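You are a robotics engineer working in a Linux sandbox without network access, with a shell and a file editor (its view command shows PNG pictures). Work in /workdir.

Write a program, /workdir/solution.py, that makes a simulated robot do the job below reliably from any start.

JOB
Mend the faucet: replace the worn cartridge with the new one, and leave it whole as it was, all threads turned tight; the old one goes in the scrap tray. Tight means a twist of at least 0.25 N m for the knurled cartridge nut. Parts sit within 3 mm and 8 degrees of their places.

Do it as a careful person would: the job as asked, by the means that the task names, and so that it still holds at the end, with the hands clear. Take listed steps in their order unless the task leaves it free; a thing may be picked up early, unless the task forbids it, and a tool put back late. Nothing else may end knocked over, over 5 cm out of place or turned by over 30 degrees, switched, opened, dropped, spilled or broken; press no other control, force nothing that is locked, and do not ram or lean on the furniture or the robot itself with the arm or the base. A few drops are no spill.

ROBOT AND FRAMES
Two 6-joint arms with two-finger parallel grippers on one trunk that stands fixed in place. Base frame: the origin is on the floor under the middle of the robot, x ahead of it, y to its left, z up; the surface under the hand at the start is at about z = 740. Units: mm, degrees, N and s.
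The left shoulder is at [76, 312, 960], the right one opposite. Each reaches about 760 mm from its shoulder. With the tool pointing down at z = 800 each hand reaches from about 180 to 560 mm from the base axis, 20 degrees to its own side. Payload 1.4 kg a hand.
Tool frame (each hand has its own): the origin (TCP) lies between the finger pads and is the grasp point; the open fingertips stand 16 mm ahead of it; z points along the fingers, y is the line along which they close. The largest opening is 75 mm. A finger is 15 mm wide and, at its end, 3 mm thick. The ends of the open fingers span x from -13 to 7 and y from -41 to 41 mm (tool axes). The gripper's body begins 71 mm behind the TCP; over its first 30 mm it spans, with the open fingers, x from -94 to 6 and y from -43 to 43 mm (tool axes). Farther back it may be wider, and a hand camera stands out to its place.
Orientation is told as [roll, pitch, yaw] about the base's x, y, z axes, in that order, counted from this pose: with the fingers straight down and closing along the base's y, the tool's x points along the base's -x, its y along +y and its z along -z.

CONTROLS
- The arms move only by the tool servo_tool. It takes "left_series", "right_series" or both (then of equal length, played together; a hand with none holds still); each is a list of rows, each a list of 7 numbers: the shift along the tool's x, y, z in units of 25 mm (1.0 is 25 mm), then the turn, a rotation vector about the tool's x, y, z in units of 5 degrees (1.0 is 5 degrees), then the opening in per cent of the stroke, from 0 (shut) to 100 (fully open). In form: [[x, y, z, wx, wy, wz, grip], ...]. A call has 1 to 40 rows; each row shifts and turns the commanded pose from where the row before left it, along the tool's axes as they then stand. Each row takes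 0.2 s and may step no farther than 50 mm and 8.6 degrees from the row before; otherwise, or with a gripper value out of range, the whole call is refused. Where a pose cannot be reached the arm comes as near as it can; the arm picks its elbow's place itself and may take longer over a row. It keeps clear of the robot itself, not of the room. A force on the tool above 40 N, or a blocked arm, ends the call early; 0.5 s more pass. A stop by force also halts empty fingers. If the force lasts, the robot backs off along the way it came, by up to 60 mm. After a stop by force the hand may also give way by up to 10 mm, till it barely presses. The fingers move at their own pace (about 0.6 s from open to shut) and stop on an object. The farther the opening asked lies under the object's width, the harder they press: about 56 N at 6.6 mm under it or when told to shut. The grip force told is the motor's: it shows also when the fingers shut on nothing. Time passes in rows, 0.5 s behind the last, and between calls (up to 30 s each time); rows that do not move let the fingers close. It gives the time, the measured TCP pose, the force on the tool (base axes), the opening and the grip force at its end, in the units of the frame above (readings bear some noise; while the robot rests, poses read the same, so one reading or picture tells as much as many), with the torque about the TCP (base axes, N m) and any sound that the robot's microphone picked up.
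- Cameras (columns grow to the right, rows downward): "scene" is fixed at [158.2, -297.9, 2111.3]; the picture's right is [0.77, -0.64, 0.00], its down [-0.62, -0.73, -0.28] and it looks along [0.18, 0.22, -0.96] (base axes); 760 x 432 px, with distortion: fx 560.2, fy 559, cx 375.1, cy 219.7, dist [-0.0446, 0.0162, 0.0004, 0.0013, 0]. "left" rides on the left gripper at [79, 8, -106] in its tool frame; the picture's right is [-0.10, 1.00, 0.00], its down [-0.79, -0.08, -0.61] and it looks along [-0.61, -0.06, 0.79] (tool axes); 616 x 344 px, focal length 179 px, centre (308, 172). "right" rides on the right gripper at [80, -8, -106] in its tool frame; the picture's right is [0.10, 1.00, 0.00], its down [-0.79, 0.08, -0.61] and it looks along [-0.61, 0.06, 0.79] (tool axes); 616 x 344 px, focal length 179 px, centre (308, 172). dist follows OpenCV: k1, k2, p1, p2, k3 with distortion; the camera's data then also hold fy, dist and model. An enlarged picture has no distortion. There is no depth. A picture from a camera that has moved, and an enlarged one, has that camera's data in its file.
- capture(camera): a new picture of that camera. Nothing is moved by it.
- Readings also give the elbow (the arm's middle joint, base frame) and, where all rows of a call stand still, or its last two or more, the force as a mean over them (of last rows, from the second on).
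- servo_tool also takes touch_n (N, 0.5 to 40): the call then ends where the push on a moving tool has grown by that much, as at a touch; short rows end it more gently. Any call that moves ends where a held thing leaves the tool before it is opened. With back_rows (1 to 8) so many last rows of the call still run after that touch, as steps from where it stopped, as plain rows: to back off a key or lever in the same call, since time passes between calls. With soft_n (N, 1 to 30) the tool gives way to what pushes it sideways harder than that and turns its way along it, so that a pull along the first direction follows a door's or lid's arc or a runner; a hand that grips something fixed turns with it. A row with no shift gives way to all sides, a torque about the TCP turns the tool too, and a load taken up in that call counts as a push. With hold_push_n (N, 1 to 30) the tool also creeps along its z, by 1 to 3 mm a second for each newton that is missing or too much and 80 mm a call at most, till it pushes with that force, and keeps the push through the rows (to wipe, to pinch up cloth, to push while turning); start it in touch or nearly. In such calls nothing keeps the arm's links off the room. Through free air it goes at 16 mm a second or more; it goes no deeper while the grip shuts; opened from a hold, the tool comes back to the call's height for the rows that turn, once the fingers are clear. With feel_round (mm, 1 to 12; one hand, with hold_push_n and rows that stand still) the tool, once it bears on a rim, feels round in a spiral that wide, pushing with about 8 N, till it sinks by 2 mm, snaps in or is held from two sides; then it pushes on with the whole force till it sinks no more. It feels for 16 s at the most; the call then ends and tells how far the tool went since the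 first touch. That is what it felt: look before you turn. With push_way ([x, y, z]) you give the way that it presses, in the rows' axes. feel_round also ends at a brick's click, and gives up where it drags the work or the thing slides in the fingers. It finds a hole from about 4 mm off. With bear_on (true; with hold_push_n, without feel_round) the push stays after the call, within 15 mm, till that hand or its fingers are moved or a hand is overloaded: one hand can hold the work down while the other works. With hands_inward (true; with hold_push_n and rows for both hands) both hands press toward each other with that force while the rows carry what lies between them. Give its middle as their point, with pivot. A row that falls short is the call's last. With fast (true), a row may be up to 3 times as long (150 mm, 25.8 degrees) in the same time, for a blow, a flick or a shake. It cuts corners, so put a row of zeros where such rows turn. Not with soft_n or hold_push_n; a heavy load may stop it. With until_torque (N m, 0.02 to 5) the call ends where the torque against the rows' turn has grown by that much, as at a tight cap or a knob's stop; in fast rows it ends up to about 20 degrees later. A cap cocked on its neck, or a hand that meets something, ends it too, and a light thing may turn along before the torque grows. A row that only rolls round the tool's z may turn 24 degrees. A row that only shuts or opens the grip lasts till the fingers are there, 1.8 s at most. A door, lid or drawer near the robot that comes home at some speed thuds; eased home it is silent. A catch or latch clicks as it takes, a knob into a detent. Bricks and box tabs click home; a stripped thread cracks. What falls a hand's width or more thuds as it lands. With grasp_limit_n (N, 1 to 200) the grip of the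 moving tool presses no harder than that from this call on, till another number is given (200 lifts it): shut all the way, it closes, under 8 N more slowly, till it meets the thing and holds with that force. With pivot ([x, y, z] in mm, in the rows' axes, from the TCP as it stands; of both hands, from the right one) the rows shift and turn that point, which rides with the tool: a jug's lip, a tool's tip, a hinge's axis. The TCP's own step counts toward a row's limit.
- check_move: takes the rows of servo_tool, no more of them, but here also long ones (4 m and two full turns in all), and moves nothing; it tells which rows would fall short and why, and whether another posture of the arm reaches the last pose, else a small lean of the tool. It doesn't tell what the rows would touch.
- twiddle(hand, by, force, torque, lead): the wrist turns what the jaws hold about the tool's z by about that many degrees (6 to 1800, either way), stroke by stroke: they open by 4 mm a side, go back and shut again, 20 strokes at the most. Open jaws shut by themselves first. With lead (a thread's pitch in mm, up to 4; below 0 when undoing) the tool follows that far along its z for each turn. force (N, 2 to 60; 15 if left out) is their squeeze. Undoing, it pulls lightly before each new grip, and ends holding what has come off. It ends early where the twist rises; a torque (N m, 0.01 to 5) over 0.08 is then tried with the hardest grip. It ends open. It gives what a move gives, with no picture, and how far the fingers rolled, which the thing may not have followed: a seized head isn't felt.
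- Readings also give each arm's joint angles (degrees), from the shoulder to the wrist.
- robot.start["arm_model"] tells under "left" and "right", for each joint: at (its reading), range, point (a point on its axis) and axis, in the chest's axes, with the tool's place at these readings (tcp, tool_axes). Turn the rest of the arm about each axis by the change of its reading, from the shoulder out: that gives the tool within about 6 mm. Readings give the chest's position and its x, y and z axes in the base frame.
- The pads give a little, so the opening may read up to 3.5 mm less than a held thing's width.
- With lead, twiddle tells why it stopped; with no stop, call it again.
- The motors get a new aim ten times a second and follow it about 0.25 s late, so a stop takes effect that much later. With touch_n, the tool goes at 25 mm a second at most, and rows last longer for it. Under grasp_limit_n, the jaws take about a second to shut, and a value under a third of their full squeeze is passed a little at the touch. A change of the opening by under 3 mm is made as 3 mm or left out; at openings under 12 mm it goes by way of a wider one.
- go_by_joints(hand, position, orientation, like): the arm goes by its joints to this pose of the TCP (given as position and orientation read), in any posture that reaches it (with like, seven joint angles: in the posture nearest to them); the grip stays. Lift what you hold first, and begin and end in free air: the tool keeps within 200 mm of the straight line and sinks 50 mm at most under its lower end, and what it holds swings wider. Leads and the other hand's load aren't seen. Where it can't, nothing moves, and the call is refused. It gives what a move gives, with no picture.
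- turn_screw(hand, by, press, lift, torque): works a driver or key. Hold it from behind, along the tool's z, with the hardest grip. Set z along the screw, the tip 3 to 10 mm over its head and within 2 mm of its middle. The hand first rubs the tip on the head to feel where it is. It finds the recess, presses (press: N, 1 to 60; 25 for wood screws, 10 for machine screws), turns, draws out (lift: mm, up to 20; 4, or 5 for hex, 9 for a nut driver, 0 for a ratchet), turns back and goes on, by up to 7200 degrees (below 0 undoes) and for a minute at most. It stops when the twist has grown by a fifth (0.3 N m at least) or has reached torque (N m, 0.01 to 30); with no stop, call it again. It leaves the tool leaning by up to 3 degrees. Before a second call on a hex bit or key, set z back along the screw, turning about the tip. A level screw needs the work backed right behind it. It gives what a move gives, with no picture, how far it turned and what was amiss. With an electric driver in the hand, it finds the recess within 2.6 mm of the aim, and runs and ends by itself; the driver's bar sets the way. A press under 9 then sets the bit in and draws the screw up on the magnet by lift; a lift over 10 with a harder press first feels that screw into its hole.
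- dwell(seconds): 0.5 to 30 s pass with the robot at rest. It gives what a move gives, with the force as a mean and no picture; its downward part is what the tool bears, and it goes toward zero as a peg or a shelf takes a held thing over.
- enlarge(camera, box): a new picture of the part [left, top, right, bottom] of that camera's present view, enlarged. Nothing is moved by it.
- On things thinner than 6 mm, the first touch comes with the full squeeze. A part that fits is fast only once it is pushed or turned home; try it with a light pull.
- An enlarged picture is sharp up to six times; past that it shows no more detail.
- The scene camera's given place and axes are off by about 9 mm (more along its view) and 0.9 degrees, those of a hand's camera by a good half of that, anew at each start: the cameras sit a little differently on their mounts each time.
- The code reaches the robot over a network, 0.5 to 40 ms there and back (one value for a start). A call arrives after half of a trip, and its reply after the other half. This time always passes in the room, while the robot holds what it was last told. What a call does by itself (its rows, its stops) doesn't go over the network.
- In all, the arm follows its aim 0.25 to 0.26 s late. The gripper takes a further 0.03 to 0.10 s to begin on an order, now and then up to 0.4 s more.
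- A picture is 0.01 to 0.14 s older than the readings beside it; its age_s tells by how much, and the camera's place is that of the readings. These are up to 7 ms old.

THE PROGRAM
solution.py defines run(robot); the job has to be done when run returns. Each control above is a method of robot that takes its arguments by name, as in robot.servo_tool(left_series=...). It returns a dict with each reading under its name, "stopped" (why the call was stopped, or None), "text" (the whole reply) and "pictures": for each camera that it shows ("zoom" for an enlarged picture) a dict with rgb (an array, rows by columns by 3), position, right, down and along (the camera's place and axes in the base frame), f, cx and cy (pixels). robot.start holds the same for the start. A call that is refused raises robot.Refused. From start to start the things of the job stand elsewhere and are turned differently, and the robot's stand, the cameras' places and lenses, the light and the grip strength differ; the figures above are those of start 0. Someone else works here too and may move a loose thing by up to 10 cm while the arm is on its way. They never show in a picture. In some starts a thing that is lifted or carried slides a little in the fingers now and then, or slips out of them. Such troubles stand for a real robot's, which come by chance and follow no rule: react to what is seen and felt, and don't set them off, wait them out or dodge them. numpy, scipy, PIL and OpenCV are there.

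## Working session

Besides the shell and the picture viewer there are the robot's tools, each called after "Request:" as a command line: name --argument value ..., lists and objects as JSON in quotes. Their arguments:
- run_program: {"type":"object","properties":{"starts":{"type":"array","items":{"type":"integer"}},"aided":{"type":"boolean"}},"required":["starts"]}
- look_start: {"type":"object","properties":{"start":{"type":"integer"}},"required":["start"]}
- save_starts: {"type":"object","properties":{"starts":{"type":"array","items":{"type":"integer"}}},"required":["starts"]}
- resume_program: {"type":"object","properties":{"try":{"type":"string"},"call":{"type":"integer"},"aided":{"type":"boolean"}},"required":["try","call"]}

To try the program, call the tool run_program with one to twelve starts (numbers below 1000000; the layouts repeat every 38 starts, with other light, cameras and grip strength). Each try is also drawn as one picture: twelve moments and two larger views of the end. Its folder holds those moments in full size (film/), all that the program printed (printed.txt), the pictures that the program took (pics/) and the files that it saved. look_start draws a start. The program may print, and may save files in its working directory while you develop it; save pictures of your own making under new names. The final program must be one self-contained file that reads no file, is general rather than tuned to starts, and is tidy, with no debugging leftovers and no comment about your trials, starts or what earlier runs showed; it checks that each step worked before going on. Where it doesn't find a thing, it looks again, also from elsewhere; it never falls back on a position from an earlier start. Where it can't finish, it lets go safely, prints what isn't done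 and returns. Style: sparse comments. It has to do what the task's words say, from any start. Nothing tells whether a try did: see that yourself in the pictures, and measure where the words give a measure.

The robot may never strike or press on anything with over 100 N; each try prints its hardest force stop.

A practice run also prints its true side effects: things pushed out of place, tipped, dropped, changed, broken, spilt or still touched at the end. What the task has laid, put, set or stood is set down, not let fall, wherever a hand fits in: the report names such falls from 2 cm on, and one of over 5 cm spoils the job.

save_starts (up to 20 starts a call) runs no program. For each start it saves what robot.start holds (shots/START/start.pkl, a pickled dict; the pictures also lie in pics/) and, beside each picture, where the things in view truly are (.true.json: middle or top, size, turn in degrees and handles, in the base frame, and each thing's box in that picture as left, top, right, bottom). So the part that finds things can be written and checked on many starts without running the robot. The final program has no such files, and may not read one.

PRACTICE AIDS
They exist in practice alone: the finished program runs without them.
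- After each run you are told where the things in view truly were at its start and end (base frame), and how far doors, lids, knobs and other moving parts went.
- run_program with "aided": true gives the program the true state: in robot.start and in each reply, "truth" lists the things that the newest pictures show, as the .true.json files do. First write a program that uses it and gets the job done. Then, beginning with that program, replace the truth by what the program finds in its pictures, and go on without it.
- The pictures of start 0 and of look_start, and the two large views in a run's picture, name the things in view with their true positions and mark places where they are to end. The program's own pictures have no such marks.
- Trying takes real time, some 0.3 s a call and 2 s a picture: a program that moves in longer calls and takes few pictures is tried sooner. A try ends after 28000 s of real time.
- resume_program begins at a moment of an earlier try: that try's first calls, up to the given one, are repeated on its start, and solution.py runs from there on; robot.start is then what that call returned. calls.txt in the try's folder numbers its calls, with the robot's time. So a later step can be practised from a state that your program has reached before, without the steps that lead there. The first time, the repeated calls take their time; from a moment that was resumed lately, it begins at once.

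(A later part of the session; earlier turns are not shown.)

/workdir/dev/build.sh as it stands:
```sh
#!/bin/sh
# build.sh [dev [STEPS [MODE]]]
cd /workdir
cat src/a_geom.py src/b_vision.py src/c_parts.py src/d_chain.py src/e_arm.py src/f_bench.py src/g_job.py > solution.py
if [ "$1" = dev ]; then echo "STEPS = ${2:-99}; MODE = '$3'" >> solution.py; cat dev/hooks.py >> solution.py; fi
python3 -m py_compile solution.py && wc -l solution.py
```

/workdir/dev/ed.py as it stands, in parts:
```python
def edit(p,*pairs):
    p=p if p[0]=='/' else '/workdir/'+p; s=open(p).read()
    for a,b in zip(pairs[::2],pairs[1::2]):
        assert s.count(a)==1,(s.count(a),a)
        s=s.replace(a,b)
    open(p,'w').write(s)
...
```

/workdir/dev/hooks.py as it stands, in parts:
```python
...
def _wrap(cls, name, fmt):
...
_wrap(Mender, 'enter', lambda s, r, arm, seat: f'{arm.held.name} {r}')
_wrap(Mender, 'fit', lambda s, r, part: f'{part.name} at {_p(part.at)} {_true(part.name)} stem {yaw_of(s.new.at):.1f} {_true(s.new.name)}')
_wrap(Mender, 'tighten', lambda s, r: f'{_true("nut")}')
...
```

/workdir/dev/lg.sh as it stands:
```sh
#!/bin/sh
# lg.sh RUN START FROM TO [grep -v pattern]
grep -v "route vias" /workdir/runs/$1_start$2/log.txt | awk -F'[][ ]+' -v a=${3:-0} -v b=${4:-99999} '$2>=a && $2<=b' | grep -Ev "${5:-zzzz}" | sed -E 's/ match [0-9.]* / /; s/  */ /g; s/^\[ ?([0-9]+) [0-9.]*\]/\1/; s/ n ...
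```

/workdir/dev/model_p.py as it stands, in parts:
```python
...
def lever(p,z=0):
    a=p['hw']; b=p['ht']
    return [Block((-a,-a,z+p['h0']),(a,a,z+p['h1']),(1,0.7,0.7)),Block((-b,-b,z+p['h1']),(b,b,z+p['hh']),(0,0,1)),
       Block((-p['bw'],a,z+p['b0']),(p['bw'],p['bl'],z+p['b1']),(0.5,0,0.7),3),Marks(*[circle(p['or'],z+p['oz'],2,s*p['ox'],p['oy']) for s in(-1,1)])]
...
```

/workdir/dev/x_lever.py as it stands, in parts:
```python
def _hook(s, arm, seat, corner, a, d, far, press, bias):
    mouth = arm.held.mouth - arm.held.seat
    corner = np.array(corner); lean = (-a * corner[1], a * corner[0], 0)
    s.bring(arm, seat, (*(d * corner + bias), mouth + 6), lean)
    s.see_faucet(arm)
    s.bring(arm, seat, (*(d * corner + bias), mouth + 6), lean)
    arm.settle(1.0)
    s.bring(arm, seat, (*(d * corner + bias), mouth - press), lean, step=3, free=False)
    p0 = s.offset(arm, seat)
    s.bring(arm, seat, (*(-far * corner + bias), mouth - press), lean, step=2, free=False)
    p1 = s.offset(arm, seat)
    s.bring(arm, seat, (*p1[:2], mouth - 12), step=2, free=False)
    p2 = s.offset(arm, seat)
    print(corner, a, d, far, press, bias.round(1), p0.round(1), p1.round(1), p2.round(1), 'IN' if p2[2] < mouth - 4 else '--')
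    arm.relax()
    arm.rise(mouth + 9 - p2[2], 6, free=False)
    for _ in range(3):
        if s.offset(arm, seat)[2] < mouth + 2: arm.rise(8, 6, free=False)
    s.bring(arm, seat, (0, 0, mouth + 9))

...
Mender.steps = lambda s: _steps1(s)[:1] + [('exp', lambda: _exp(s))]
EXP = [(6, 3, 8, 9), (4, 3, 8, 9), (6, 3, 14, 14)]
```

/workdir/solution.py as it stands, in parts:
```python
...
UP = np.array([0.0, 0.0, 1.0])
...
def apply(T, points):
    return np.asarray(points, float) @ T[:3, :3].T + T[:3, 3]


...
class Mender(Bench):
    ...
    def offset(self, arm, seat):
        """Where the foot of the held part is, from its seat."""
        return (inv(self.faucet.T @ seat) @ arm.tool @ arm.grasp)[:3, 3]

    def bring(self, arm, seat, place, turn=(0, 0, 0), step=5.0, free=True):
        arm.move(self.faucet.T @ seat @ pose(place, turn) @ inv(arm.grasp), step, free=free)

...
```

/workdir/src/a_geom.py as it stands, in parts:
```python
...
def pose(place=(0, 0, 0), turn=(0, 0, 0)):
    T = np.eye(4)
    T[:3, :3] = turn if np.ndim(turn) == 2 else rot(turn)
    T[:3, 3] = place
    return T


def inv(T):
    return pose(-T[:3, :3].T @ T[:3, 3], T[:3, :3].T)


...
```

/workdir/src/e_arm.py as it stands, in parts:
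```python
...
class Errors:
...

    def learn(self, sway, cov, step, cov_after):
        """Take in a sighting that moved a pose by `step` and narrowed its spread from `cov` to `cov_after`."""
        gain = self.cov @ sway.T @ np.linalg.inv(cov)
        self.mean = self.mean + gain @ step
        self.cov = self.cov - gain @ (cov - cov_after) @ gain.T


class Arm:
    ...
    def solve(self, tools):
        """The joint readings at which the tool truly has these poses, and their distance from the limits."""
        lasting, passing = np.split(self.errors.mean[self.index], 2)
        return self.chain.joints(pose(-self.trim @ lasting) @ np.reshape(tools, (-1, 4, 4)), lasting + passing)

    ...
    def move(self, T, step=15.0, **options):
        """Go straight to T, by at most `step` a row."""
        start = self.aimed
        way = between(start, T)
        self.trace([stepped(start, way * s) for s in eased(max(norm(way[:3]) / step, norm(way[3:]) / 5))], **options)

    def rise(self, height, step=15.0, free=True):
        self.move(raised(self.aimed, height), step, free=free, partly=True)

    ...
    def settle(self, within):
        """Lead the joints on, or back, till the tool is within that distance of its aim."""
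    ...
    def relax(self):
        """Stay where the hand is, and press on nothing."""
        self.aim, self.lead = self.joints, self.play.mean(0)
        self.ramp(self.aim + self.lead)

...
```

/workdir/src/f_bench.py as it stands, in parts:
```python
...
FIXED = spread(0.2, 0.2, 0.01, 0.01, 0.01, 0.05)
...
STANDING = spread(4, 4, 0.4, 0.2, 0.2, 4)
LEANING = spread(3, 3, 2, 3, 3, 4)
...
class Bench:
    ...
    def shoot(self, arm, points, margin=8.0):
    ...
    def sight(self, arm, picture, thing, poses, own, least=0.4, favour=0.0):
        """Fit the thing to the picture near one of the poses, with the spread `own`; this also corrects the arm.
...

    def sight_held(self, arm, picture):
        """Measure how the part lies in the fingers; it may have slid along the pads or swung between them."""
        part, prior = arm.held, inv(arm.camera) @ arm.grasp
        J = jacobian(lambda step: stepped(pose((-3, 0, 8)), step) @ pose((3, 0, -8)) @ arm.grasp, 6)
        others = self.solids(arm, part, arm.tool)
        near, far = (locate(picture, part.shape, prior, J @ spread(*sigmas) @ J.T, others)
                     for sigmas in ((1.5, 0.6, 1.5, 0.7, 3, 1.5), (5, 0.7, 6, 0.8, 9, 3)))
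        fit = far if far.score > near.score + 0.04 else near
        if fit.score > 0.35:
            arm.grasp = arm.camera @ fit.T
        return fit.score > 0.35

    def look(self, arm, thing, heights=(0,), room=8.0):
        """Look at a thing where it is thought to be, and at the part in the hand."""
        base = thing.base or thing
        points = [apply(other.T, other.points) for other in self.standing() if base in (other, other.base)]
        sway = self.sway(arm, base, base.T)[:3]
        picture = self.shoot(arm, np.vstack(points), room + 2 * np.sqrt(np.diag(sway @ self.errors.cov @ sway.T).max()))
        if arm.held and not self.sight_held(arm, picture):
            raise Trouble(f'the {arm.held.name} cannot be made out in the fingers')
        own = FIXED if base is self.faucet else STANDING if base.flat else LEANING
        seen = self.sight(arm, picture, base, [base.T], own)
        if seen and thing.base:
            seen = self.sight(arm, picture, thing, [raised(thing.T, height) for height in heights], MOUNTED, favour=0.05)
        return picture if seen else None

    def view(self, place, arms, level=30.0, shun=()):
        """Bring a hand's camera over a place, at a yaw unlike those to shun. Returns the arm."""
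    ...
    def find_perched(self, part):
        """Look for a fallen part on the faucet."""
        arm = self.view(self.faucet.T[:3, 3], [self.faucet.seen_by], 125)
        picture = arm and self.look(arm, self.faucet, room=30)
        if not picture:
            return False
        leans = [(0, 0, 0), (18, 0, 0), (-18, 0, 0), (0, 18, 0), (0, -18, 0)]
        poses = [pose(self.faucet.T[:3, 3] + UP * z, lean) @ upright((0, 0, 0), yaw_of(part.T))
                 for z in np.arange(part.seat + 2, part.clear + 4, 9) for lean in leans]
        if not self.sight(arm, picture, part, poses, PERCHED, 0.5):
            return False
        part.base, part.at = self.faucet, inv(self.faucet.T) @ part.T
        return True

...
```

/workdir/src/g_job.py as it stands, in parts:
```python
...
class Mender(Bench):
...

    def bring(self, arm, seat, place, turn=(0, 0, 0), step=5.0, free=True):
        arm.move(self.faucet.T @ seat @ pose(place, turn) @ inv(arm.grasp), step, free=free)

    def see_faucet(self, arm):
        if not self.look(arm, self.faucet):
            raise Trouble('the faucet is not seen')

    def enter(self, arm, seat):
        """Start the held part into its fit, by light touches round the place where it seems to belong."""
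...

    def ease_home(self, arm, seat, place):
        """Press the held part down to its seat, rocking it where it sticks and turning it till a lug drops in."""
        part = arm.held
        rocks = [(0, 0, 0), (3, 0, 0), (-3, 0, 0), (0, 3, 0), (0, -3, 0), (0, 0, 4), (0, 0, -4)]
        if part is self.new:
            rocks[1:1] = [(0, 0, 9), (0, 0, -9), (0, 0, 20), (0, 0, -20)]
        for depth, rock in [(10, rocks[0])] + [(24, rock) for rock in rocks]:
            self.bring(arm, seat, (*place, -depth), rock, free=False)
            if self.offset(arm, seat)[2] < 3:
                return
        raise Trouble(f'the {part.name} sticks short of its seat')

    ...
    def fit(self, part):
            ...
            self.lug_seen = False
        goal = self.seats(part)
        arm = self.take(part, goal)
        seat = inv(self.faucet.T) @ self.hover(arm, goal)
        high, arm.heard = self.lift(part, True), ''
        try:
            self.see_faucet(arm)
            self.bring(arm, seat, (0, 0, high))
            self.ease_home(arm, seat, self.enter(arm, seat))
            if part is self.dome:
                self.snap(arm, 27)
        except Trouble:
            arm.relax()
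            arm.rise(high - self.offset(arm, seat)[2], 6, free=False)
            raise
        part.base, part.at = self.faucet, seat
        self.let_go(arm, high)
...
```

```bash
cd /workdir && python3 - <<'E'
import sys; sys.path.insert(0,'dev')
from ed import *
edit('src/e_arm.py', '''    def learn(self, sway''', '''    def doubt(self, which):
        """Trust past sightings less, of the faucet and of one arm's wrist."""
        which = np.r_[which[3:6], 24, 25, 29]
        self.cov[which, which] += np.square([2, 2, 2, 4, 4, 3])

    def learn(self, sway''')
edit('src/f_bench.py', '''        own = FIXED if base is self.faucet else STANDING if base.flat else LEANING
        seen = self.sight(arm, picture, base, [base.T], own)
''', '''        if base is self.faucet:
            seen = self.sight_faucet(arm, picture)
        else:
            seen = self.sight(arm, picture, base, [base.T], STANDING if base.flat else LEANING)
''', '''        return picture if seen else None

    def view''', '''        return picture if seen else None

    def view''', '''    def sight_held(self''', '''    def sight_faucet(self, arm, picture):
        if self.sight(arm, picture, self.faucet, [self.faucet.T], FIXED, 0.57):
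            return True
        self.errors.doubt(arm.index)
        return self.sight(arm, picture, self.faucet, [self.faucet.T], FIXED)

    def sight_held(self''', '''        picture = arm and self.look(arm, self.faucet, room=30)
        if not picture:
            return False
''', '''        if not arm:
            return False
        picture = self.shoot(arm, apply(self.faucet.T, np.vstack([self.faucet.points, part.points + UP * part.clear])), 30)
        self.sight(arm, picture, self.faucet, [self.faucet.T], FIXED)
''', '''def look(self, arm, thing, heights=(0,), room=8.0):''', '''def look(self, arm, thing, heights=(0,)):''',
'np.vstack(points), room + 2 * np.sqrt', 'np.vstack(points), 8 + 2 * np.sqrt')
edit('dev/x_lever.py', '''    s.bring(arm, seat, (*p1[:2], mouth - 12), step=2, free=False)
    p2 = s.offset(arm, seat)
    print(corner, a, d, far, press, bias.round(1), p0.round(1), p1.round(1), p2.round(1), 'IN' if p2[2] < mouth - 4 else '--')
''', '''    zs = []
    for turn in (*lean[:2], 3), (*lean[:2], -3), (0, 0, 0):
        s.bring(arm, seat, (*p1[:2], mouth - press), turn, step=2, free=False)
        p2 = s.offset(arm, seat); zs.append(p2[2])
        if p2[2] < mouth - 5: break
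    print(corner, a, d, far, press, p0.round(1), p1.round(1), np.round(zs, 1), 'IN' if p2[2] < mouth - 4 else '--')
''', 'EXP = [(6, 3, 8, 9), (4, 3, 8, 9), (6, 3, 14, 14)]', 'EXP = [(6, 2.5, 12, 12), (4, 2.5, 12, 12), (4, 2.5, 8, 9)]')
E
cat dev/ed.py; sh dev/build.sh dev 99 && cat dev/x_lever.py >> solution.py
```

```text
def edit(p,*pairs):
    p=p if p[0]=='/' else '/workdir/'+p; s=open(p).read()
    for a,b in zip(pairs[::2],pairs[1::2]):
        assert s.count(a)==1,(s.count(a),a)
        s=s.replace(a,b)
    open(p,'w').write(s)
def span(p,a,b,new):
    p=p if p[0]=='/' else '/workdir/'+p; s=open(p).read(); i=s.index(a); j=s.index(b,i) if b else len(s)
    open(p,'w').write(s[:i]+new+s[j:])
1773 solution.py
```

Request:
run_program --starts '[18,8,1]' --aided true

```text
start 18: the program ran to its end; ended at 315 s after 197 calls; force stops 0; side effects: none; picture: runs/038_start18/film.png
truly, at the start (base frame, mm): new cartridge middle [590.0, 150.0, 778.0], turned -5.0 degrees; faucet lever middle [475.0, 366.0, 872.0], turned -180.0 degrees; faucet dome middle [475.0, 330.0, 842.0], turned -180.0 degrees; scrap tray top [413.0, 216.0, 744.0], turned -22.0 degrees; bleach cup middle [230.0, 340.0, 756.0], turned -82.0 degrees; scrap tray middle [413.0, 216.0, 751.0], turned -22.0 degrees; cup cover middle [290.0, 140.0, 749.0], turned -86.0 degrees
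truly, at the end (base frame, mm): new cartridge middle [590.0, 150.0, 778.0], turned -5.0 degrees; heat limit ring middle [475.0, 330.0, 848.0], turned -180.0 degrees; faucet lever middle [356.0, 392.0, 752.0], turned 180.0 degrees; faucet dome middle [475.0, 330.0, 842.0], turned -180.0 degrees; worn cartridge middle [475.0, 331.0, 840.0], turned -179.0 degrees; scrap tray top [413.0, 216.0, 744.0], turned -22.0 degrees; bleach cup middle [230.0, 340.0, 756.0], turned -82.0 degrees; scrap tray middle [413.0, 216.0, 751.0], turned -22.0 degrees; cup cover middle [290.0, 140.0, 749.0], turned -86.0 degrees
[1 1] 6 2.5 12 12 [ 2.7  4.  15.6] [-0.5 -2.   8.2] [7.6] IN
[ 1 -1] 6 2.5 12 12 [ 3.2 -2.2 15.9] [-1.   4.3  9.1] [7.9] IN
[-1  1] 6 2.5 12 12 [-2.3  2.8 14.9] [ 0.8 -2.2  6.6] [7.2] IN
[-1 -1] 6 2.5 12 12 [-4.2 -2.1 15. ] [ 1.5  3.3 15.3] [7.8] IN
[1 1] 4 2.5 12 12 [ 3.1  1.8 15.9] [-0.9 -1.3  7.8] [5.4] IN
[ 1 -1] 4 2.5 12 12 [ 3.7 -2.6 16.1] [-0.6  4.5  9.6] [5.6] IN
[-1  1] 4 2.5 12 12 [-4.6  2.3 14.8] [ 1.3 -2.4  4.1] [3.6] IN
[-1 -1] 4 2.5 12 12 [-3.6 -2.7 15.3] [0.6 4.2 4.4] [4.6] IN
[1 1] 4 2.5 8 9 [ 2.2  4.4 15.8] [-0.1 -1.7 10.1] [7.6] IN
[ 1 -1] 4 2.5 8 9 [-0.1 -1.8 16.2] [-0.5  4.2 14.2] [6.6] IN
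[-1  1] 4 2.5 8 9 [-3.2  1.6 15.1] [ 0.9 -2.1  6.5] [7.] IN
[-1 -1] 4 2.5 8 9 [-2.7 -3.5 15.8] [0.7 4.  6.5] [8.5] IN
The faucet is mended.
calls 197 pics 28 real 518 cpu 32

start 8: the program ran to its end; ended at 321 s after 208 calls; force stops 0; side effects: none; picture: runs/038_start8/film.png
truly, at the start (base frame, mm): new cartridge middle [566.0, 22.0, 778.0], turned 76.0 degrees; heat limit ring middle [475.0, 180.0, 848.0], turned -180.0 degrees; faucet lever middle [475.0, 216.0, 872.0], turned -180.0 degrees; faucet dome middle [475.0, 180.0, 842.0], turned -180.0 degrees; scrap tray top [423.0, -181.0, 744.0], turned 138.0 degrees; scrap tray middle [423.0, -181.0, 751.0], turned 138.0 degrees; cup cover middle [290.0, -10.0, 749.0], turned -86.0 degrees; bleach cup middle [230.0, 190.0, 756.0], turned -82.0 degrees; leaflet middle [750.0, -49.0, 873.0], turned -100.0 degrees
truly, at the end (base frame, mm): new cartridge middle [566.0, 22.0, 778.0], turned 76.0 degrees; heat limit ring middle [475.0, 180.0, 848.0], turned -179.0 degrees; faucet lever middle [398.0, 390.0, 752.0], turned -179.0 degrees; knurled cartridge nut middle [475.0, 180.0, 835.0], turned -179.0 degrees; faucet dome middle [475.0, 180.0, 842.0], turned -180.0 degrees; worn cartridge middle [475.0, 181.0, 840.0], turned -179.0 degrees; scrap tray top [423.0, -181.0, 744.0], turned 138.0 degrees; bleach cup middle [230.0, 190.0, 756.0], turned -82.0 degrees; scrap tray middle [423.0, -181.0, 751.0], turned 138.0 degrees
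[1 1] 6 2.5 12 12 [ 2.5  2.8 16.1] [ 0.5 -1.8 17.2] [17.2 17.2 17.6] --
(1, -1) the arm cannot reach that far
[-1  1] 6 2.5 12 12 [-1.9  1.4 15.6] [ 0.4 -1.7  8.7] [9.] IN
[-1 -1] 6 2.5 12 12 [-2.9 -2.6 15.4] [ 2.7  1.6 15.9] [16.4 16.2 16.6] --
[1 1] 4 2.5 12 12 [ 3.6  2.  16.2] [-1.5 -9.3 17.8] [17.7 17.9 16.8] --
[ 1 -1] 4 2.5 12 12 [ 3.4 -2.7 16.5] [-1.2  4.  10.2] [7.5] IN
[-1  1] 4 2.5 12 12 [-4.5  1.2 15.2] [ 0.3 -1.5  2.6] [2.6] IN
[-1 -1] 4 2.5 12 12 [-2.9 -2.9 15.9] [ 6.2  3.9 17. ] [17.2 17.5 16.6] --
[1 1] 4 2.5 8 9 [ 3.   2.5 16.2] [ 1.7 -1.4 16.8] [16.6 16.5 16.6] --
[ 1 -1] 4 2.5 8 9 [ 1.5 -1.7 16. ] [-1.5  3.5 16.1] [16.1 16.2 16.4] --
[-1  1] 4 2.5 8 9 [-3.4  2.1 15.5] [ 0.1 -1.5  6.4] [6.] IN
[-1 -1] 4 2.5 8 9 [-2.5 -0.4 16.3] [ 2.4  2.8 16.6] [16.7 16.7 16.7] --
The faucet is mended.
calls 208 pics 27 real 549 cpu 29

start 1: the program ran to its end; ended at 406 s after 262 calls; force stops 0; side effects: none; picture: runs/038_start1/film.png
truly, at the start (base frame, mm): new cartridge middle [460.0, 452.0, 778.0], turned 113.0 degrees; heat limit ring middle [425.0, 330.0, 848.0], turned -180.0 degrees; faucet lever middle [425.0, 366.0, 872.0], turned -180.0 degrees; faucet dome middle [425.0, 330.0, 842.0], turned -180.0 degrees; scrap tray top [407.0, 151.0, 744.0], turned 171.0 degrees; bleach cup middle [180.0, 340.0, 756.0], turned -82.0 degrees; cup cover middle [240.0, 140.0, 749.0], turned -86.0 degrees; scrap tray middle [407.0, 151.0, 751.0], turned 171.0 degrees
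truly, at the end (base frame, mm): new cartridge middle [460.0, 452.0, 778.0], turned 113.0 degrees; heat limit ring middle [425.0, 330.0, 848.0], turned -180.0 degrees; faucet lever middle [396.0, 2.0, 752.0], turned 90.0 degrees; knurled cartridge nut middle [425.0, 330.0, 835.0], turned -180.0 degrees; faucet dome middle [425.0, 330.0, 842.0], turned -180.0 degrees; worn cartridge middle [425.0, 331.0, 840.0], turned -179.0 degrees; scrap tray top [407.0, 151.0, 744.0], turned 171.0 degrees; bleach cup middle [180.0, 340.0, 756.0], turned -82.0 degrees; cup cover middle [240.0, 140.0, 749.0], turned -86.0 degrees; scrap tray middle [407.0, 151.0, 751.0], turned 171.0 degrees
[1 1] 6 2.5 12 12 [ 2.7  2.4 15.2] [-0.2 -2.1  9.3] [8.4] IN
[ 1 -1] 6 2.5 12 12 [ 1.9 -2.5 15.8] [-0.5  4.4  8.4] [7.4] IN
[-1  1] 6 2.5 12 12 [-2.1  4.  14.4] [ 1.3 -1.9  5.2] [6.1] IN
[-1 -1] 6 2.5 12 12 [-4.7 -1.9 14.7] [ 1.8  3.1 15.3] [12.9  9.3] IN
[1 1] 4 2.5 12 12 [ 2.5  3.  15.2] [-0.1 -2.   8.7] [5.1] IN
[ 1 -1] 4 2.5 12 12 [ 0.9 -2.1 16. ] [-0.6  4.7 10. ] [5.6] IN
[-1  1] 4 2.5 12 12 [-3.6  2.4 14.4] [ 1.3 -1.9  4.1] [4.3] IN
[-1 -1] 4 2.5 12 12 [-4.6 -2.5 15.3] [ 2.8  4.1 15.7] [16.6 16.8 15.3] --
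[1 1] 4 2.5 8 9 [ 1.6  1.9 15.6] [ 0.1 -1.8  9.9] [7.6] IN
[ 1 -1] 4 2.5 8 9 [ 2.5 -4.2 16.1] [-0.5  2.7 16.7] [15.8 16.5 16.6] --
[-1  1] 4 2.5 8 9 [-4.   2.1 14.7] [ 1.4 -1.8  6.5] [7.9] IN
[-1 -1] 4 2.5 8 9 [-3.  -1.6 15.1] [ 1.6  3.1 15.2] [16.5 16.4 15.4] --
The faucet is mended.
calls 262 pics 40 real 637 cpu 33
```

```bash
cd /workdir && python3 - <<'E'
import sys; sys.path.insert(0,'dev')
from ed import *
edit('src/g_job.py', '''    def bring(self, arm, seat, place, turn=(0, 0, 0), step=5.0, free=True):
        arm.move(self.faucet.T @ seat @ pose(place, turn) @ inv(arm.grasp), step, free=free)
''', '''    def holding(self, arm, seat, place, turn):
        return self.faucet.T @ seat @ pose(place, turn) @ inv(arm.grasp)

    def bring(self, arm, seat, place, turn=(0, 0, 0), step=5.0, free=True):
        arm.move(self.holding(arm, seat, place, turn), step, free=free)
''', '''    def ease_home(self''', '''    def hook(self, arm, seat):
        """Start the lever leant, so that a corner of the stem finds its socket, and slide it till the corners meet."""
        mouth = self.lever.mouth - self.lever.seat
        for corner in np.array([(-1, 1), (1, -1), (1, 1), (-1, -1)] * 2):
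            lean, over = np.array([-6 * corner[1], 6 * corner[0], 0]), (*2.5 * corner, mouth + 6)
            way = [over, (*2.5 * corner, mouth - 12), (*-12 * corner, mouth - 12)]
            if arm.solve([self.holding(arm, seat, place, lean) for place in way])[1].min() < 1.5:
                continue
            self.bring(arm, seat, over, lean)
            self.see_faucet(arm)
            self.bring(arm, seat, over, lean)
            arm.settle(1.0)
            for place in way[1:]:
                self.bring(arm, seat, place, lean, 2.5, free=False)
            for turn in 3, -3:
                self.bring(arm, seat, (0, 0, mouth - 12), lean + (0, 0, turn), 2.5, free=False)
                if self.offset(arm, seat)[2] < mouth - 4:
                    return np.zeros(2)
            arm.relax()
            arm.rise(9, 5, free=False)
        return self.enter(arm, seat)

    def ease_home(self''', '''self.ease_home(arm, seat, self.enter(arm, seat))''', '''self.ease_home(arm, seat, self.hook(arm, seat) if part is self.lever else self.enter(arm, seat))''')
edit('dev/hooks.py', "_wrap(Mender, 'fit',", "_wrap(Mender, 'hook', lambda s, r, arm, seat: f'{r}')\n_wrap(Mender, 'fit',")
E
sh dev/build.sh dev 99; cat > dev/sum.sh <<'E'
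#!/bin/sh
# sum.sh RUN : the unusual lines of each log
for d in /workdir/runs/$1_start*; do echo "== ${d##*/} $(tail -2 $d/printed.txt | head -1 | cut -c1-60)"; grep -E "TROUBLE|REFUSED|STOP|short|False|Traceback| hook " $d/log.txt | grep -vE "stops False|base False" | sed -E 's/ match [0-9.]* / /; s/  */ /g; s/^\[ ?([0-9]+) [0-9.]*\]/\1/; s/ n1 score / /; s/ cnt [0-9]+//; s/ d\[[^]]*\]//; s/\.0([],) ])/\1/g' | cut -c1-${W:-130} | head -${N:-10}; done
E
chmod +x dev/sum.sh
```

```text
1799 solution.py
```

Request:
run_program --starts '[38,39,40,42,43,45,49,51,53,54,55,57]' --aided true

```text
start 38: the program ran to its end; ended at 1080 s after 685 calls; force stops 0; side effects: none; picture: runs/039_start38/film.png
truly, at the start (base frame, mm): new cartridge middle [510.0, -74.0, 778.0], turned -29.0 degrees; heat limit ring middle [525.0, 130.0, 848.0], turned -180.0 degrees; faucet lever middle [525.0, 166.0, 872.0], turned -180.0 degrees; faucet dome middle [525.0, 130.0, 842.0], turned -180.0 degrees; scrap tray top [484.0, -247.0, 744.0], turned 50.0 degrees; bleach cup middle [280.0, 140.0, 756.0], turned -82.0 degrees; cup cover middle [340.0, -60.0, 749.0], turned -86.0 degrees; scrap tray middle [484.0, -247.0, 751.0], turned 50.0 degrees
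truly, at the end (base frame, mm): new cartridge middle [525.0, 132.0, 840.0], turned 180.0 degrees; heat limit ring middle [525.0, 130.0, 848.0], turned 179.0 degrees; faucet lever middle [526.0, 166.0, 872.0], turned 180.0 degrees; knurled cartridge nut middle [525.0, 130.0, 835.0], turned 110.0 degrees; faucet dome middle [525.0, 130.0, 842.0], turned 180.0 degrees; worn cartridge middle [484.0, -251.0, 782.0], turned 139.0 degrees; scrap tray top [484.0, -247.0, 744.0], turned 50.0 degrees; scrap tray middle [484.0, -247.0, 751.0], turned 50.0 degrees; bleach cup middle [280.0, 140.0, 756.0], turned -82.0 degrees
The faucet is mended.
calls 685 pics 78 real 1088 cpu 54

start 39: the program ran to its end; ended at 894 s after 562 calls; force stops 0; side effects: none; picture: runs/039_start39/film.png
truly, at the start (base frame, mm): new cartridge middle [460.0, 452.0, 778.0], turned 113.0 degrees; heat limit ring middle [425.0, 330.0, 848.0], turned -180.0 degrees; faucet lever middle [425.0, 366.0, 872.0], turned -180.0 degrees; faucet dome middle [425.0, 330.0, 842.0], turned -180.0 degrees; scrap tray top [407.0, 151.0, 744.0], turned 171.0 degrees; bleach cup middle [180.0, 340.0, 756.0], turned -82.0 degrees; cup cover middle [240.0, 140.0, 749.0], turned -86.0 degrees; scrap tray middle [407.0, 151.0, 751.0], turned 171.0 degrees
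truly, at the end (base frame, mm): new cartridge middle [425.0, 331.0, 840.0], turned -176.0 degrees; heat limit ring middle [425.0, 330.0, 848.0], turned 180.0 degrees; faucet lever middle [423.0, 366.0, 872.0], turned -176.0 degrees; knurled cartridge nut middle [425.0, 330.0, 835.0], turned 70.0 degrees; faucet dome middle [425.0, 330.0, 842.0], turned -177.0 degrees; worn cartridge middle [408.0, 152.0, 782.0], turned 141.0 degrees; scrap tray top [407.0, 151.0, 744.0], turned 171.0 degrees; bleach cup middle [180.0, 340.0, 756.0], turned -82.0 degrees; cup cover middle [240.0, 140.0, 749.0], turned -86.0 degrees; scrap tray middle [407.0, 151.0, 751.0], turned 171.0 degrees
The faucet is mended.
calls 562 pics 65 real 959 cpu 49

start 40: the program ran to its end; ended at 1027 s after 660 calls; force stops 0; side effects: none; picture: runs/039_start40/film.png
truly, at the start (base frame, mm): new cartridge middle [436.0, 160.0, 778.0], turned 134.0 degrees; heat limit ring middle [525.0, 330.0, 848.0], turned -180.0 degrees; faucet lever middle [525.0, 366.0, 872.0], turned -180.0 degrees; faucet dome middle [525.0, 330.0, 842.0], turned -180.0 degrees; scrap tray top [525.0, -100.0, 744.0], turned -90.0 degrees; bleach cup middle [280.0, 340.0, 756.0], turned -82.0 degrees; scrap tray middle [525.0, -100.0, 751.0], turned -90.0 degrees; cup cover middle [340.0, 140.0, 749.0], turned -86.0 degrees
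truly, at the end (base frame, mm): new cartridge middle [526.0, 331.0, 840.0], turned 179.0 degrees; heat limit ring middle [526.0, 330.0, 848.0], turned 180.0 degrees; faucet lever middle [526.0, 366.0, 872.0], turned 179.0 degrees; knurled cartridge nut middle [525.0, 330.0, 835.0], turned 123.0 degrees; faucet dome middle [525.0, 330.0, 842.0], turned 179.0 degrees; worn cartridge middle [529.0, -103.0, 782.0], turned 120.0 degrees; scrap tray top [525.0, -100.0, 744.0], turned -90.0 degrees; bleach cup middle [280.0, 340.0, 756.0], turned -82.0 degrees; cup cover middle [340.0, 140.0, 749.0], turned -86.0 degrees
The faucet is mended.
calls 660 pics 73 real 1037 cpu 55

start 42: the program ran to its end; ended at 1080 s after 667 calls; force stops 0; side effects: none; picture: runs/039_start42/film.png
truly, at the start (base frame, mm): new cartridge middle [530.0, -61.0, 778.0], turned -86.0 degrees; heat limit ring middle [525.0, 130.0, 848.0], turned -180.0 degrees; faucet lever middle [525.0, 166.0, 872.0], turned -180.0 degrees; faucet dome middle [525.0, 130.0, 842.0], turned -180.0 degrees; scrap tray top [476.0, -176.0, 744.0], turned -2.0 degrees; bleach cup middle [280.0, 140.0, 756.0], turned -82.0 degrees; cup cover middle [340.0, -60.0, 749.0], turned -86.0 degrees; scrap tray middle [476.0, -176.0, 751.0], turned -2.0 degrees
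truly, at the end (base frame, mm): heat limit ring middle [525.0, 130.0, 848.0], turned -178.0 degrees; faucet lever middle [524.0, 165.0, 873.0], turned -178.0 degrees; knurled cartridge nut middle [525.0, 130.0, 835.0], turned 120.0 degrees; faucet dome middle [525.0, 130.0, 842.0], turned 180.0 degrees; worn cartridge middle [477.0, -179.0, 782.0], turned 147.0 degrees; scrap tray top [476.0, -176.0, 744.0], turned -2.0 degrees; bleach cup middle [280.0, 140.0, 756.0], turned -82.0 degrees; scrap tray middle [476.0, -176.0, 751.0], turned -2.0 degrees
The faucet is mended.
calls 667 pics 80 real 1098 cpu 57

start 43: the program ran to its end; ended at 63 s after 40 calls; force stops 0; side effects: none; picture: runs/039_start43/film.png
truly, at the start (base frame, mm): new cartridge middle [315.0, 111.0, 778.0], turned 149.0 degrees; faucet lever middle [425.0, 266.0, 872.0], turned -180.0 degrees; faucet dome middle [425.0, 230.0, 842.0], turned -180.0 degrees; worn cartridge middle [425.0, 231.0, 840.0], turned -180.0 degrees; scrap tray top [453.0, -28.0, 744.0], turned -166.0 degrees; bleach cup middle [180.0, 240.0, 756.0], turned -82.0 degrees; scrap tray middle [453.0, -28.0, 751.0], turned -166.0 degrees; cup cover middle [240.0, 40.0, 749.0], turned -86.0 degrees
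truly, at the end (base frame, mm): new cartridge middle [315.0, 111.0, 778.0], turned 149.0 degrees; heat limit ring middle [425.0, 230.0, 848.0], turned -180.0 degrees; faucet lever middle [592.0, 378.0, 752.0], turned 120.0 degrees; faucet dome middle [425.0, 230.0, 842.0], turned -180.0 degrees; worn cartridge middle [425.0, 231.0, 840.0], turned -180.0 degrees; scrap tray top [453.0, -28.0, 744.0], turned -166.0 degrees; bleach cup middle [180.0, 240.0, 756.0], turned -82.0 degrees
take the dome off: no hand can bring the dome where it has to go
take the dome off: no hand can bring the dome where it has to go
take the dome off: no hand can bring the dome where it has to go
take the dome off: no hand can bring the dome where it has to go
take the dome off: no hand can bring the dome where it has to go
take the dome off: no hand can bring the dome where it has to go
Not done: take the dome off; take the ring off; take the nut off; put the worn cartridge in the scrap tray; fit the new cartridge; fit the nut; tighten the nut; fit the ring; fit the dome; fit the lever
calls 40 pics 9 real 89 cpu 11

start 45: the program ran to its end; ended at 1114 s after 707 calls; force stops 0; side effects: none; picture: runs/039_start45/film.png
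truly, at the start (base frame, mm): new cartridge middle [522.0, 21.0, 778.0], turned 77.0 degrees; heat limit ring middle [525.0, 230.0, 848.0], turned -180.0 degrees; faucet lever middle [525.0, 266.0, 872.0], turned -180.0 degrees; faucet dome middle [525.0, 230.0, 842.0], turned -180.0 degrees; scrap tray top [525.0, -200.0, 744.0], turned -90.0 degrees; bleach cup middle [280.0, 240.0, 756.0], turned -82.0 degrees; cup cover middle [340.0, 40.0, 749.0], turned -86.0 degrees; scrap tray middle [525.0, -200.0, 751.0], turned -90.0 degrees
truly, at the end (base frame, mm): new cartridge middle [525.0, 231.0, 840.0], turned 179.0 degrees; heat limit ring middle [525.0, 230.0, 848.0], turned 180.0 degrees; faucet lever middle [526.0, 266.0, 872.0], turned 179.0 degrees; knurled cartridge nut middle [525.0, 230.0, 835.0], turned -125.0 degrees; faucet dome middle [525.0, 230.0, 842.0], turned 179.0 degrees; worn cartridge middle [524.0, -201.0, 782.0], turned 32.0 degrees; scrap tray top [525.0, -200.0, 744.0], turned -90.0 degrees; bleach cup middle [280.0, 240.0, 756.0], turned -82.0 degrees; scrap tray middle [525.0, -200.0, 751.0], turned -90.0 degrees
The faucet is mended.
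calls 707 pics 79 real 1134 cpu 56

start 49: the program ran to its end; ended at 149 s after 104 calls; force stops 0; side effects: none; picture: runs/039_start49/film.png
truly, at the start (base frame, mm): new cartridge middle [518.0, -75.0, 778.0], turned -143.0 degrees; heat limit ring middle [525.0, 230.0, 848.0], turned -180.0 degrees; faucet lever middle [525.0, 266.0, 872.0], turned -180.0 degrees; faucet dome middle [525.0, 230.0, 842.0], turned -180.0 degrees; worn cartridge middle [525.0, 231.0, 840.0], turned -180.0 degrees; scrap tray top [493.0, 70.0, 744.0], turned -94.0 degrees; bleach cup middle [280.0, 240.0, 756.0], turned -82.0 degrees; cup cover middle [340.0, 40.0, 749.0], turned -86.0 degrees; scrap tray middle [493.0, 70.0, 751.0], turned -94.0 degrees; leaflet middle [772.0, -79.0, 873.0], turned -92.0 degrees
truly, at the end (base frame, mm): new cartridge middle [518.0, -75.0, 778.0], turned -143.0 degrees; heat limit ring middle [359.0, 477.0, 745.0], turned 180.0 degrees; faucet lever middle [398.0, 355.0, 752.0], turned -179.0 degrees; knurled cartridge nut middle [525.0, 230.0, 835.0], turned -180.0 degrees; faucet dome middle [479.0, 478.0, 756.0], turned -149.0 degrees; worn cartridge middle [525.0, 231.0, 840.0], turned -180.0 degrees; scrap tray top [493.0, 70.0, 744.0], turned -94.0 degrees; bleach cup middle [280.0, 240.0, 756.0], turned -82.0 degrees
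take the nut off: the arm was held up on its way
take the nut off: the arm was held up on its way
take the nut off: the arm was held up on its way
take the nut off: the arm was held up on its way
take the nut off: the arm was held up on its way
take the nut off: the arm was held up on its way
Not done: take the nut off; put the worn cartridge in the scrap tray; fit the new cartridge; fit the nut; tighten the nut; fit the ring; fit the dome; fit the lever
calls 104 pics 17 real 163 cpu 17

start 51: the program ran to its end; ended at 91 s after 44 calls; force stops 0; side effects: none; picture: runs/039_start51/film.png
truly, at the start (base frame, mm): new cartridge middle [331.0, -205.0, 778.0], turned -30.0 degrees; heat limit ring middle [475.0, 130.0, 848.0], turned -180.0 degrees; faucet lever middle [475.0, 166.0, 872.0], turned -180.0 degrees; faucet dome middle [475.0, 130.0, 842.0], turned -180.0 degrees; scrap tray top [475.0, -300.0, 744.0], turned -90.0 degrees; bleach cup middle [230.0, 140.0, 756.0], turned -82.0 degrees; cup cover middle [290.0, -60.0, 749.0], turned -86.0 degrees; scrap tray middle [475.0, -300.0, 751.0], turned -90.0 degrees
truly, at the end (base frame, mm): new cartridge middle [331.0, -205.0, 778.0], turned -30.0 degrees; faucet lever middle [459.0, -107.0, 752.0], turned 30.0 degrees; faucet dome middle [475.0, 130.0, 842.0], turned -180.0 degrees; worn cartridge middle [475.0, 132.0, 840.0], turned -180.0 degrees; scrap tray top [475.0, -300.0, 744.0], turned -90.0 degrees; scrap tray middle [475.0, -300.0, 751.0], turned -90.0 degrees; bleach cup middle [230.0, 140.0, 756.0], turned -82.0 degrees
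take the dome off: no hand can bring the dome where it has to go
take the dome off: no hand can bring the dome where it has to go
take the dome off: no hand can bring the dome where it has to go
take the dome off: no hand can bring the dome where it has to go
take the dome off: no hand can bring the dome where it has to go
take the dome off: no hand can bring the dome where it has to go
Not done: take the dome off; take the ring off; take the nut off; put the worn cartridge in the scrap tray; fit the new cartridge; fit the nut; tighten the nut; fit the ring; fit the dome; fit the lever
calls 44 pics 10 real 116 cpu 27

start 53: the program ran to its end; ended at 909 s after 571 calls; force stops 0; side effects: none; picture: runs/039_start53/film.png
truly, at the start (base frame, mm): new cartridge middle [325.0, 223.0, 778.0], turned 69.0 degrees; heat limit ring middle [425.0, 280.0, 848.0], turned -180.0 degrees; faucet lever middle [425.0, 316.0, 872.0], turned -180.0 degrees; faucet dome middle [425.0, 280.0, 842.0], turned -180.0 degrees; scrap tray top [445.0, 116.0, 744.0], turned 68.0 degrees; bleach cup middle [180.0, 290.0, 756.0], turned -82.0 degrees; cup cover middle [240.0, 90.0, 749.0], turned -86.0 degrees; scrap tray middle [445.0, 116.0, 751.0], turned 68.0 degrees
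truly, at the end (base frame, mm): new cartridge middle [425.0, 281.0, 840.0], turned -180.0 degrees; heat limit ring middle [425.0, 280.0, 848.0], turned 180.0 degrees; faucet lever middle [425.0, 316.0, 873.0], turned 180.0 degrees; knurled cartridge nut middle [425.0, 280.0, 835.0], turned -106.0 degrees; faucet dome middle [425.0, 280.0, 842.0], turned 179.0 degrees; worn cartridge middle [442.0, 115.0, 782.0], turned -171.0 degrees; scrap tray top [445.0, 116.0, 744.0], turned 68.0 degrees; bleach cup middle [180.0, 290.0, 756.0], turned -82.0 degrees; cup cover middle [240.0, 90.0, 749.0], turned -86.0 degrees
The faucet is mended.
calls 571 pics 67 real 979 cpu 46

start 54: the program ran to its end; ended at 1036 s after 642 calls; force stops 0; side effects: none; picture: runs/039_start54/film.png
truly, at the start (base frame, mm): new cartridge middle [523.0, 167.0, 778.0], turned -65.0 degrees; faucet lever middle [475.0, 316.0, 872.0], turned -180.0 degrees; faucet dome middle [475.0, 280.0, 842.0], turned -180.0 degrees; scrap tray top [475.0, -150.0, 744.0], turned -90.0 degrees; scrap tray middle [475.0, -150.0, 751.0], turned -90.0 degrees; bleach cup middle [230.0, 290.0, 756.0], turned -82.0 degrees; cup cover middle [290.0, 90.0, 749.0], turned -86.0 degrees
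truly, at the end (base frame, mm): new cartridge middle [475.0, 281.0, 840.0], turned -179.0 degrees; heat limit ring middle [475.0, 279.0, 848.0], turned -180.0 degrees; faucet lever middle [475.0, 315.0, 873.0], turned -179.0 degrees; knurled cartridge nut middle [475.0, 280.0, 835.0], turned -161.0 degrees; faucet dome middle [475.0, 280.0, 842.0], turned -180.0 degrees; worn cartridge middle [474.0, -148.0, 782.0], turned 63.0 degrees; scrap tray top [475.0, -150.0, 744.0], turned -90.0 degrees; bleach cup middle [230.0, 290.0, 756.0], turned -82.0 degrees; cup cover middle [290.0, 90.0, 749.0], turned -86.0 degrees; scrap tray middle [475.0, -150.0, 751.0], turned -90.0 degrees
The faucet is mended.
calls 642 pics 79 real 1036 cpu 55

start 55: the program ran to its end; ended at 937 s after 588 calls; force stops 0; side effects: none; picture: runs/039_start55/film.png
truly, at the start (base frame, mm): new cartridge middle [558.0, 131.0, 778.0], turned -139.0 degrees; faucet lever middle [475.0, 316.0, 872.0], turned -180.0 degrees; faucet dome middle [475.0, 280.0, 842.0], turned -180.0 degrees; worn cartridge middle [475.0, 281.0, 840.0], turned -180.0 degrees; scrap tray top [432.0, 21.0, 744.0], turned 138.0 degrees; bleach cup middle [230.0, 290.0, 756.0], turned -82.0 degrees; cup cover middle [290.0, 90.0, 749.0], turned -86.0 degrees; scrap tray middle [432.0, 21.0, 751.0], turned 138.0 degrees
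truly, at the end (base frame, mm): new cartridge middle [475.0, 281.0, 840.0], turned -178.0 degrees; heat limit ring middle [475.0, 279.0, 848.0], turned -180.0 degrees; faucet lever middle [474.0, 315.0, 872.0], turned -178.0 degrees; knurled cartridge nut middle [475.0, 280.0, 835.0], turned -137.0 degrees; faucet dome middle [475.0, 280.0, 842.0], turned -180.0 degrees; worn cartridge middle [428.0, 20.0, 782.0], turned 168.0 degrees; scrap tray top [432.0, 21.0, 744.0], turned 138.0 degrees; bleach cup middle [230.0, 290.0, 756.0], turned -82.0 degrees; cup cover middle [290.0, 90.0, 749.0], turned -86.0 degrees
The faucet is mended.
calls 588 pics 65 real 981 cpu 45

start 57: the program ran to its end; ended at 1075 s after 687 calls; force stops 0; side effects: none; picture: runs/039_start57/film.png
truly, at the start (base frame, mm): new cartridge middle [477.0, -20.0, 778.0], turned -36.0 degrees; heat limit ring middle [425.0, 180.0, 848.0], turned -180.0 degrees; faucet lever middle [425.0, 216.0, 872.0], turned -180.0 degrees; faucet dome middle [425.0, 180.0, 842.0], turned -180.0 degrees; worn cartridge middle [425.0, 181.0, 840.0], turned -180.0 degrees; scrap tray top [347.0, -156.0, 744.0], turned -11.0 degrees; cup cover middle [240.0, -10.0, 749.0], turned -86.0 degrees; scrap tray middle [347.0, -156.0, 751.0], turned -11.0 degrees; bleach cup middle [180.0, 190.0, 756.0], turned -82.0 degrees
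truly, at the end (base frame, mm): new cartridge middle [425.0, 182.0, 840.0], turned -178.0 degrees; heat limit ring middle [425.0, 181.0, 848.0], turned -179.0 degrees; faucet lever middle [424.0, 216.0, 872.0], turned -178.0 degrees; knurled cartridge nut middle [425.0, 180.0, 835.0], turned -116.0 degrees; faucet dome middle [425.0, 180.0, 842.0], turned 178.0 degrees; worn cartridge middle [347.0, -156.0, 782.0], turned 167.0 degrees; scrap tray top [347.0, -156.0, 744.0], turned -11.0 degrees; bleach cup middle [180.0, 190.0, 756.0], turned -82.0 degrees; scrap tray middle [347.0, -156.0, 751.0], turned -11.0 degrees
The faucet is mended.
calls 687 pics 82 real 1066 cpu 56
```

```bash
cd /workdir; N=6 dev/sum.sh 039; W=170 dev/lg.sh 039 43 0 100 | head -32; echo; W=170 dev/lg.sh 039 51 0 100 | head -30; echo; W=170 dev/lg.sh 039 49 78 110
```

```text
== 039_start38 The faucet is mended.
678 hook [0. 0.]
== 039_start39 The faucet is mended.
555 hook [0. 0.]
560 sight l faucet False 0.57 -> (427.4,329.9,740 y-0.7 t0) 
== 039_start40 The faucet is mended.
27 close_on lever False w 50.9 tool (524.9,326.3,908.3 y88.5 t8.9)
27 pick lever False
653 hook [0. 0.]
== 039_start42 The faucet is mended.
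286 find_lug False (535.2,-61.2,740 y1.2 t0) TRUE [530, -61] foot 740 y94 t0
651 sight l faucet False 0.56 -> (526.6,129.8,740 y-0.3 t0) 
658 hook [0. 0.]
== 039_start43 Not done: take the dome off; take the ring off; take the nut
38 plan TROUBLE no hand can bring the dome where it has to go
38 plan TROUBLE no hand can bring the dome where it has to go
38 plan TROUBLE no hand can bring the dome where it has to go
38 plan TROUBLE no hand can bring the dome where it has to go
38 plan TROUBLE no hand can bring the dome where it has to go
38 plan TROUBLE no hand can bring the dome where it has to go
== 039_start45 The faucet is mended.
292 find_lug False (525.1,20.7,740 y78.1 t0) TRUE [522, 21] foot 740 y-103 t0
695 sight l faucet False 0.55 -> (527.6,230.7,740 y0.1 t0) 
700 hook [0. 0.]
== 039_start49 Not done: take the nut off; put the worn cartridge in the sc
87 travel TROUBLE the arm was held up on its way
90 travel TROUBLE the arm was held up on its way
93 travel TROUBLE the arm was held up on its way
96 travel TROUBLE the arm was held up on its way
99 travel TROUBLE the arm was held up on its way
102 travel TROUBLE the arm was held up on its way
== 039_start51 Not done: take the dome off; take the ring off; take the nut
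20 sight l faucet False 0.57 -> (474.2,129.1,740 y-1.4 t0) 
42 plan TROUBLE no hand can bring the dome where it has to go
42 plan TROUBLE no hand can bring the dome where it has to go
42 plan TROUBLE no hand can bring the dome where it has to go
42 plan TROUBLE no hand can bring the dome where it has to go
42 plan TROUBLE no hand can bring the dome where it has to go
== 039_start53 The faucet is mended.
564 hook [0. 0.]
== 039_start54 The faucet is mended.
283 find_lug False (523.8,164.2,740 y115.3 t0) TRUE [523, 167] foot 740 y115 t0
635 hook [0. 0.]
== 039_start55 The faucet is mended.
581 hook [0. 0.]
== 039_start57 The faucet is mended.
79 close_on ring False w 53.7 tool (422.6,177.1,903.4 y60.3 t0.5)
79 pick ring False
680 hook [0. 0.]
0 ===== find the faucet, the new cartridge and the tray
4 find_camera left 0.66
8 find_camera right 0.71
11 travel l (387.5,237.5,945 y-90 t0) err [-1.2 -0.9 -1.8]
13 sight l faucet True n4 score 0.46 -> (420.4,229.9,740 y0.8 t0) 
13 find faucet flat True base False
13 survey shift [32.86 -7.62 0. ] tray (477.8,-23.5,740 y-74.1 t0) new (342.4,106.5,740 y36.9 t0)
13 ===== take the lever off
13 plan lever left (420.4,225.6,880.1 y90.8 t15) stops False
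16 travel l (420.4,225.6,906.6 y90.8 t15) err [2.41 0.36 2.07]
17 sight l faucet True 0.59 -> (423,229.4,740 y-0.7 t0) 
17 sight l lever True 0.72 -> (423.3,229.7,860.5 y-0.6 t3.1) TRUE [425, 266] foot 858 y0 t3
20 sight l faucet True 0.61 -> (423.2,229.4,740 y-0.6 t0) 
20 sight l lever True 0.72 -> (423.2,229.9,860.8 y-0.5 t3) TRUE [425, 266] foot 858 y0 t3
25 close_on lever True w 29.5 tool (422.9,226.9,880.9 y89.5 t14.9)
27 pick lever True
29 travel l (555.4,357.3,839.4 y30 t18) err [0.02 1.1 0.25]
30 sight_held lever True n2 score 0.72 -> (559.8,360.8,819.8 y-59.4 t0.5) TRUE [588, 377] foot 821 y-59 t1
37 lower (560,360,740 y-60 t0)
38 sight l lever True 0.75 -> (563.5,359.1,740 y-60 t0) TRUE [592, 378] foot 740 y-60 t0
38 ===== take the dome off
38 plan TROUBLE no hand can bring the dome where it has to go
38 ===== take the dome off
38 plan TROUBLE no hand can bring the dome where it has to go
38 ===== take the dome off
38 plan TROUBLE no hand can bring the dome where it has to go
38 ===== take the dome off
38 plan TROUBLE no hand can bring the dome where it has to go
38 ===== take the dome off
38 plan TROUBLE no hand can bring the dome where it has to go
38 ===== take the dome off
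38 plan TROUBLE no hand can bring the dome where it has to go

0 ===== find the faucet, the new cartridge and the tray
4 find_camera left 0.79
8 find_camera right 0.77
12 travel l (487.5,258.7,940.6 y-15 t15) err [-0.5 -1.81 0.13]
15 travel l (424.2,158.5,940.6 y-45 t15) err [ 1.52 -1.29 2.83]
16 sight l faucet True n4 score 0.45 -> (474.2,129.1,740 y-1.4 t0) 
16 find faucet flat True base False
16 survey shift [0. 0. 0.] tray (482.5,-272.5,740 y0 t0) new (339.8,-171.2,740 y0 t0)
16 ===== take the lever off
16 plan lever left (474.1,124.8,880.1 y88.6 t15) stops False
19 travel l (474.1,124.8,906.6 y88.6 t15) err [2.29 0.5 0.25]
20 sight l faucet False 0.57 -> (474.2,129.1,740 y-1.4 t0) 
20 sight l faucet True 0.59 -> (474.5,129.2,740 y0 t0) 
20 sight l lever True 0.70 -> (474.7,129.5,860.9 y0.2 t2.8) TRUE [475, 166] foot 858 y0 t3
23 sight l faucet True 0.62 -> (474.6,129.4,740 y0 t0) 
23 sight l lever True 0.70 -> (474.7,129.7,861 y0.2 t2.6) TRUE [475, 166] foot 858 y0 t3
30 close_on lever True w 29.5 tool (474.5,124.7,881.3 y90.2 t15.3)
32 pick lever True
34 travel l (437.3,-75.4,839.4 y-60 t18) err [1.16 0.6 0.85]
35 sight_held lever True n2 score 0.65 -> (441.7,-79.9,820.6 y-150.2 t0.3) TRUE [458, -105] foot 817 y-150 t1
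41 lower (440,-80,740 y-150 t0)
42 sight l lever True 0.67 -> (442.8,-80.5,740 y-150.6 t0) TRUE [459, -107] foot 740 y-150 t0
42 ===== take the dome off
42 plan TROUBLE no hand can bring the dome where it has to go
42 ===== take the dome off
42 plan TROUBLE no hand can bring the dome where it has to go
42 ===== take the dome off
42 plan TROUBLE no hand can bring the dome where it has to go
42 ===== take the dome off
42 plan TROUBLE no hand can bring the dome where it has to go

83 lower (360,480,740 y0 t0)
84 sight l ring True 0.78 -> (360,478.3,740 y-0 t0) TRUE [359, 477] foot 740 y0 t0
84 ===== take the nut off
84 stroke (0, np.float64(-68), np.float64(58))
87 travel TROUBLE the arm was held up on its way
87 ===== take the nut off
87 stroke (0, np.float64(-68), np.float64(58))
90 travel TROUBLE the arm was held up on its way
90 ===== take the nut off
90 stroke (0, np.float64(-68), np.float64(58))
93 travel TROUBLE the arm was held up on its way
93 ===== take the nut off
93 stroke (0, np.float64(-68), np.float64(58))
96 travel TROUBLE the arm was held up on its way
96 ===== take the nut off
96 stroke (0, np.float64(-68), np.float64(58))
99 travel TROUBLE the arm was held up on its way
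99 ===== take the nut off
99 stroke (0, np.float64(-68), np.float64(58))
102 travel TROUBLE the arm was held up on its way
104 play [[-0.1 -0.74 -0.36 0.14 -0.25 -0.22]
```

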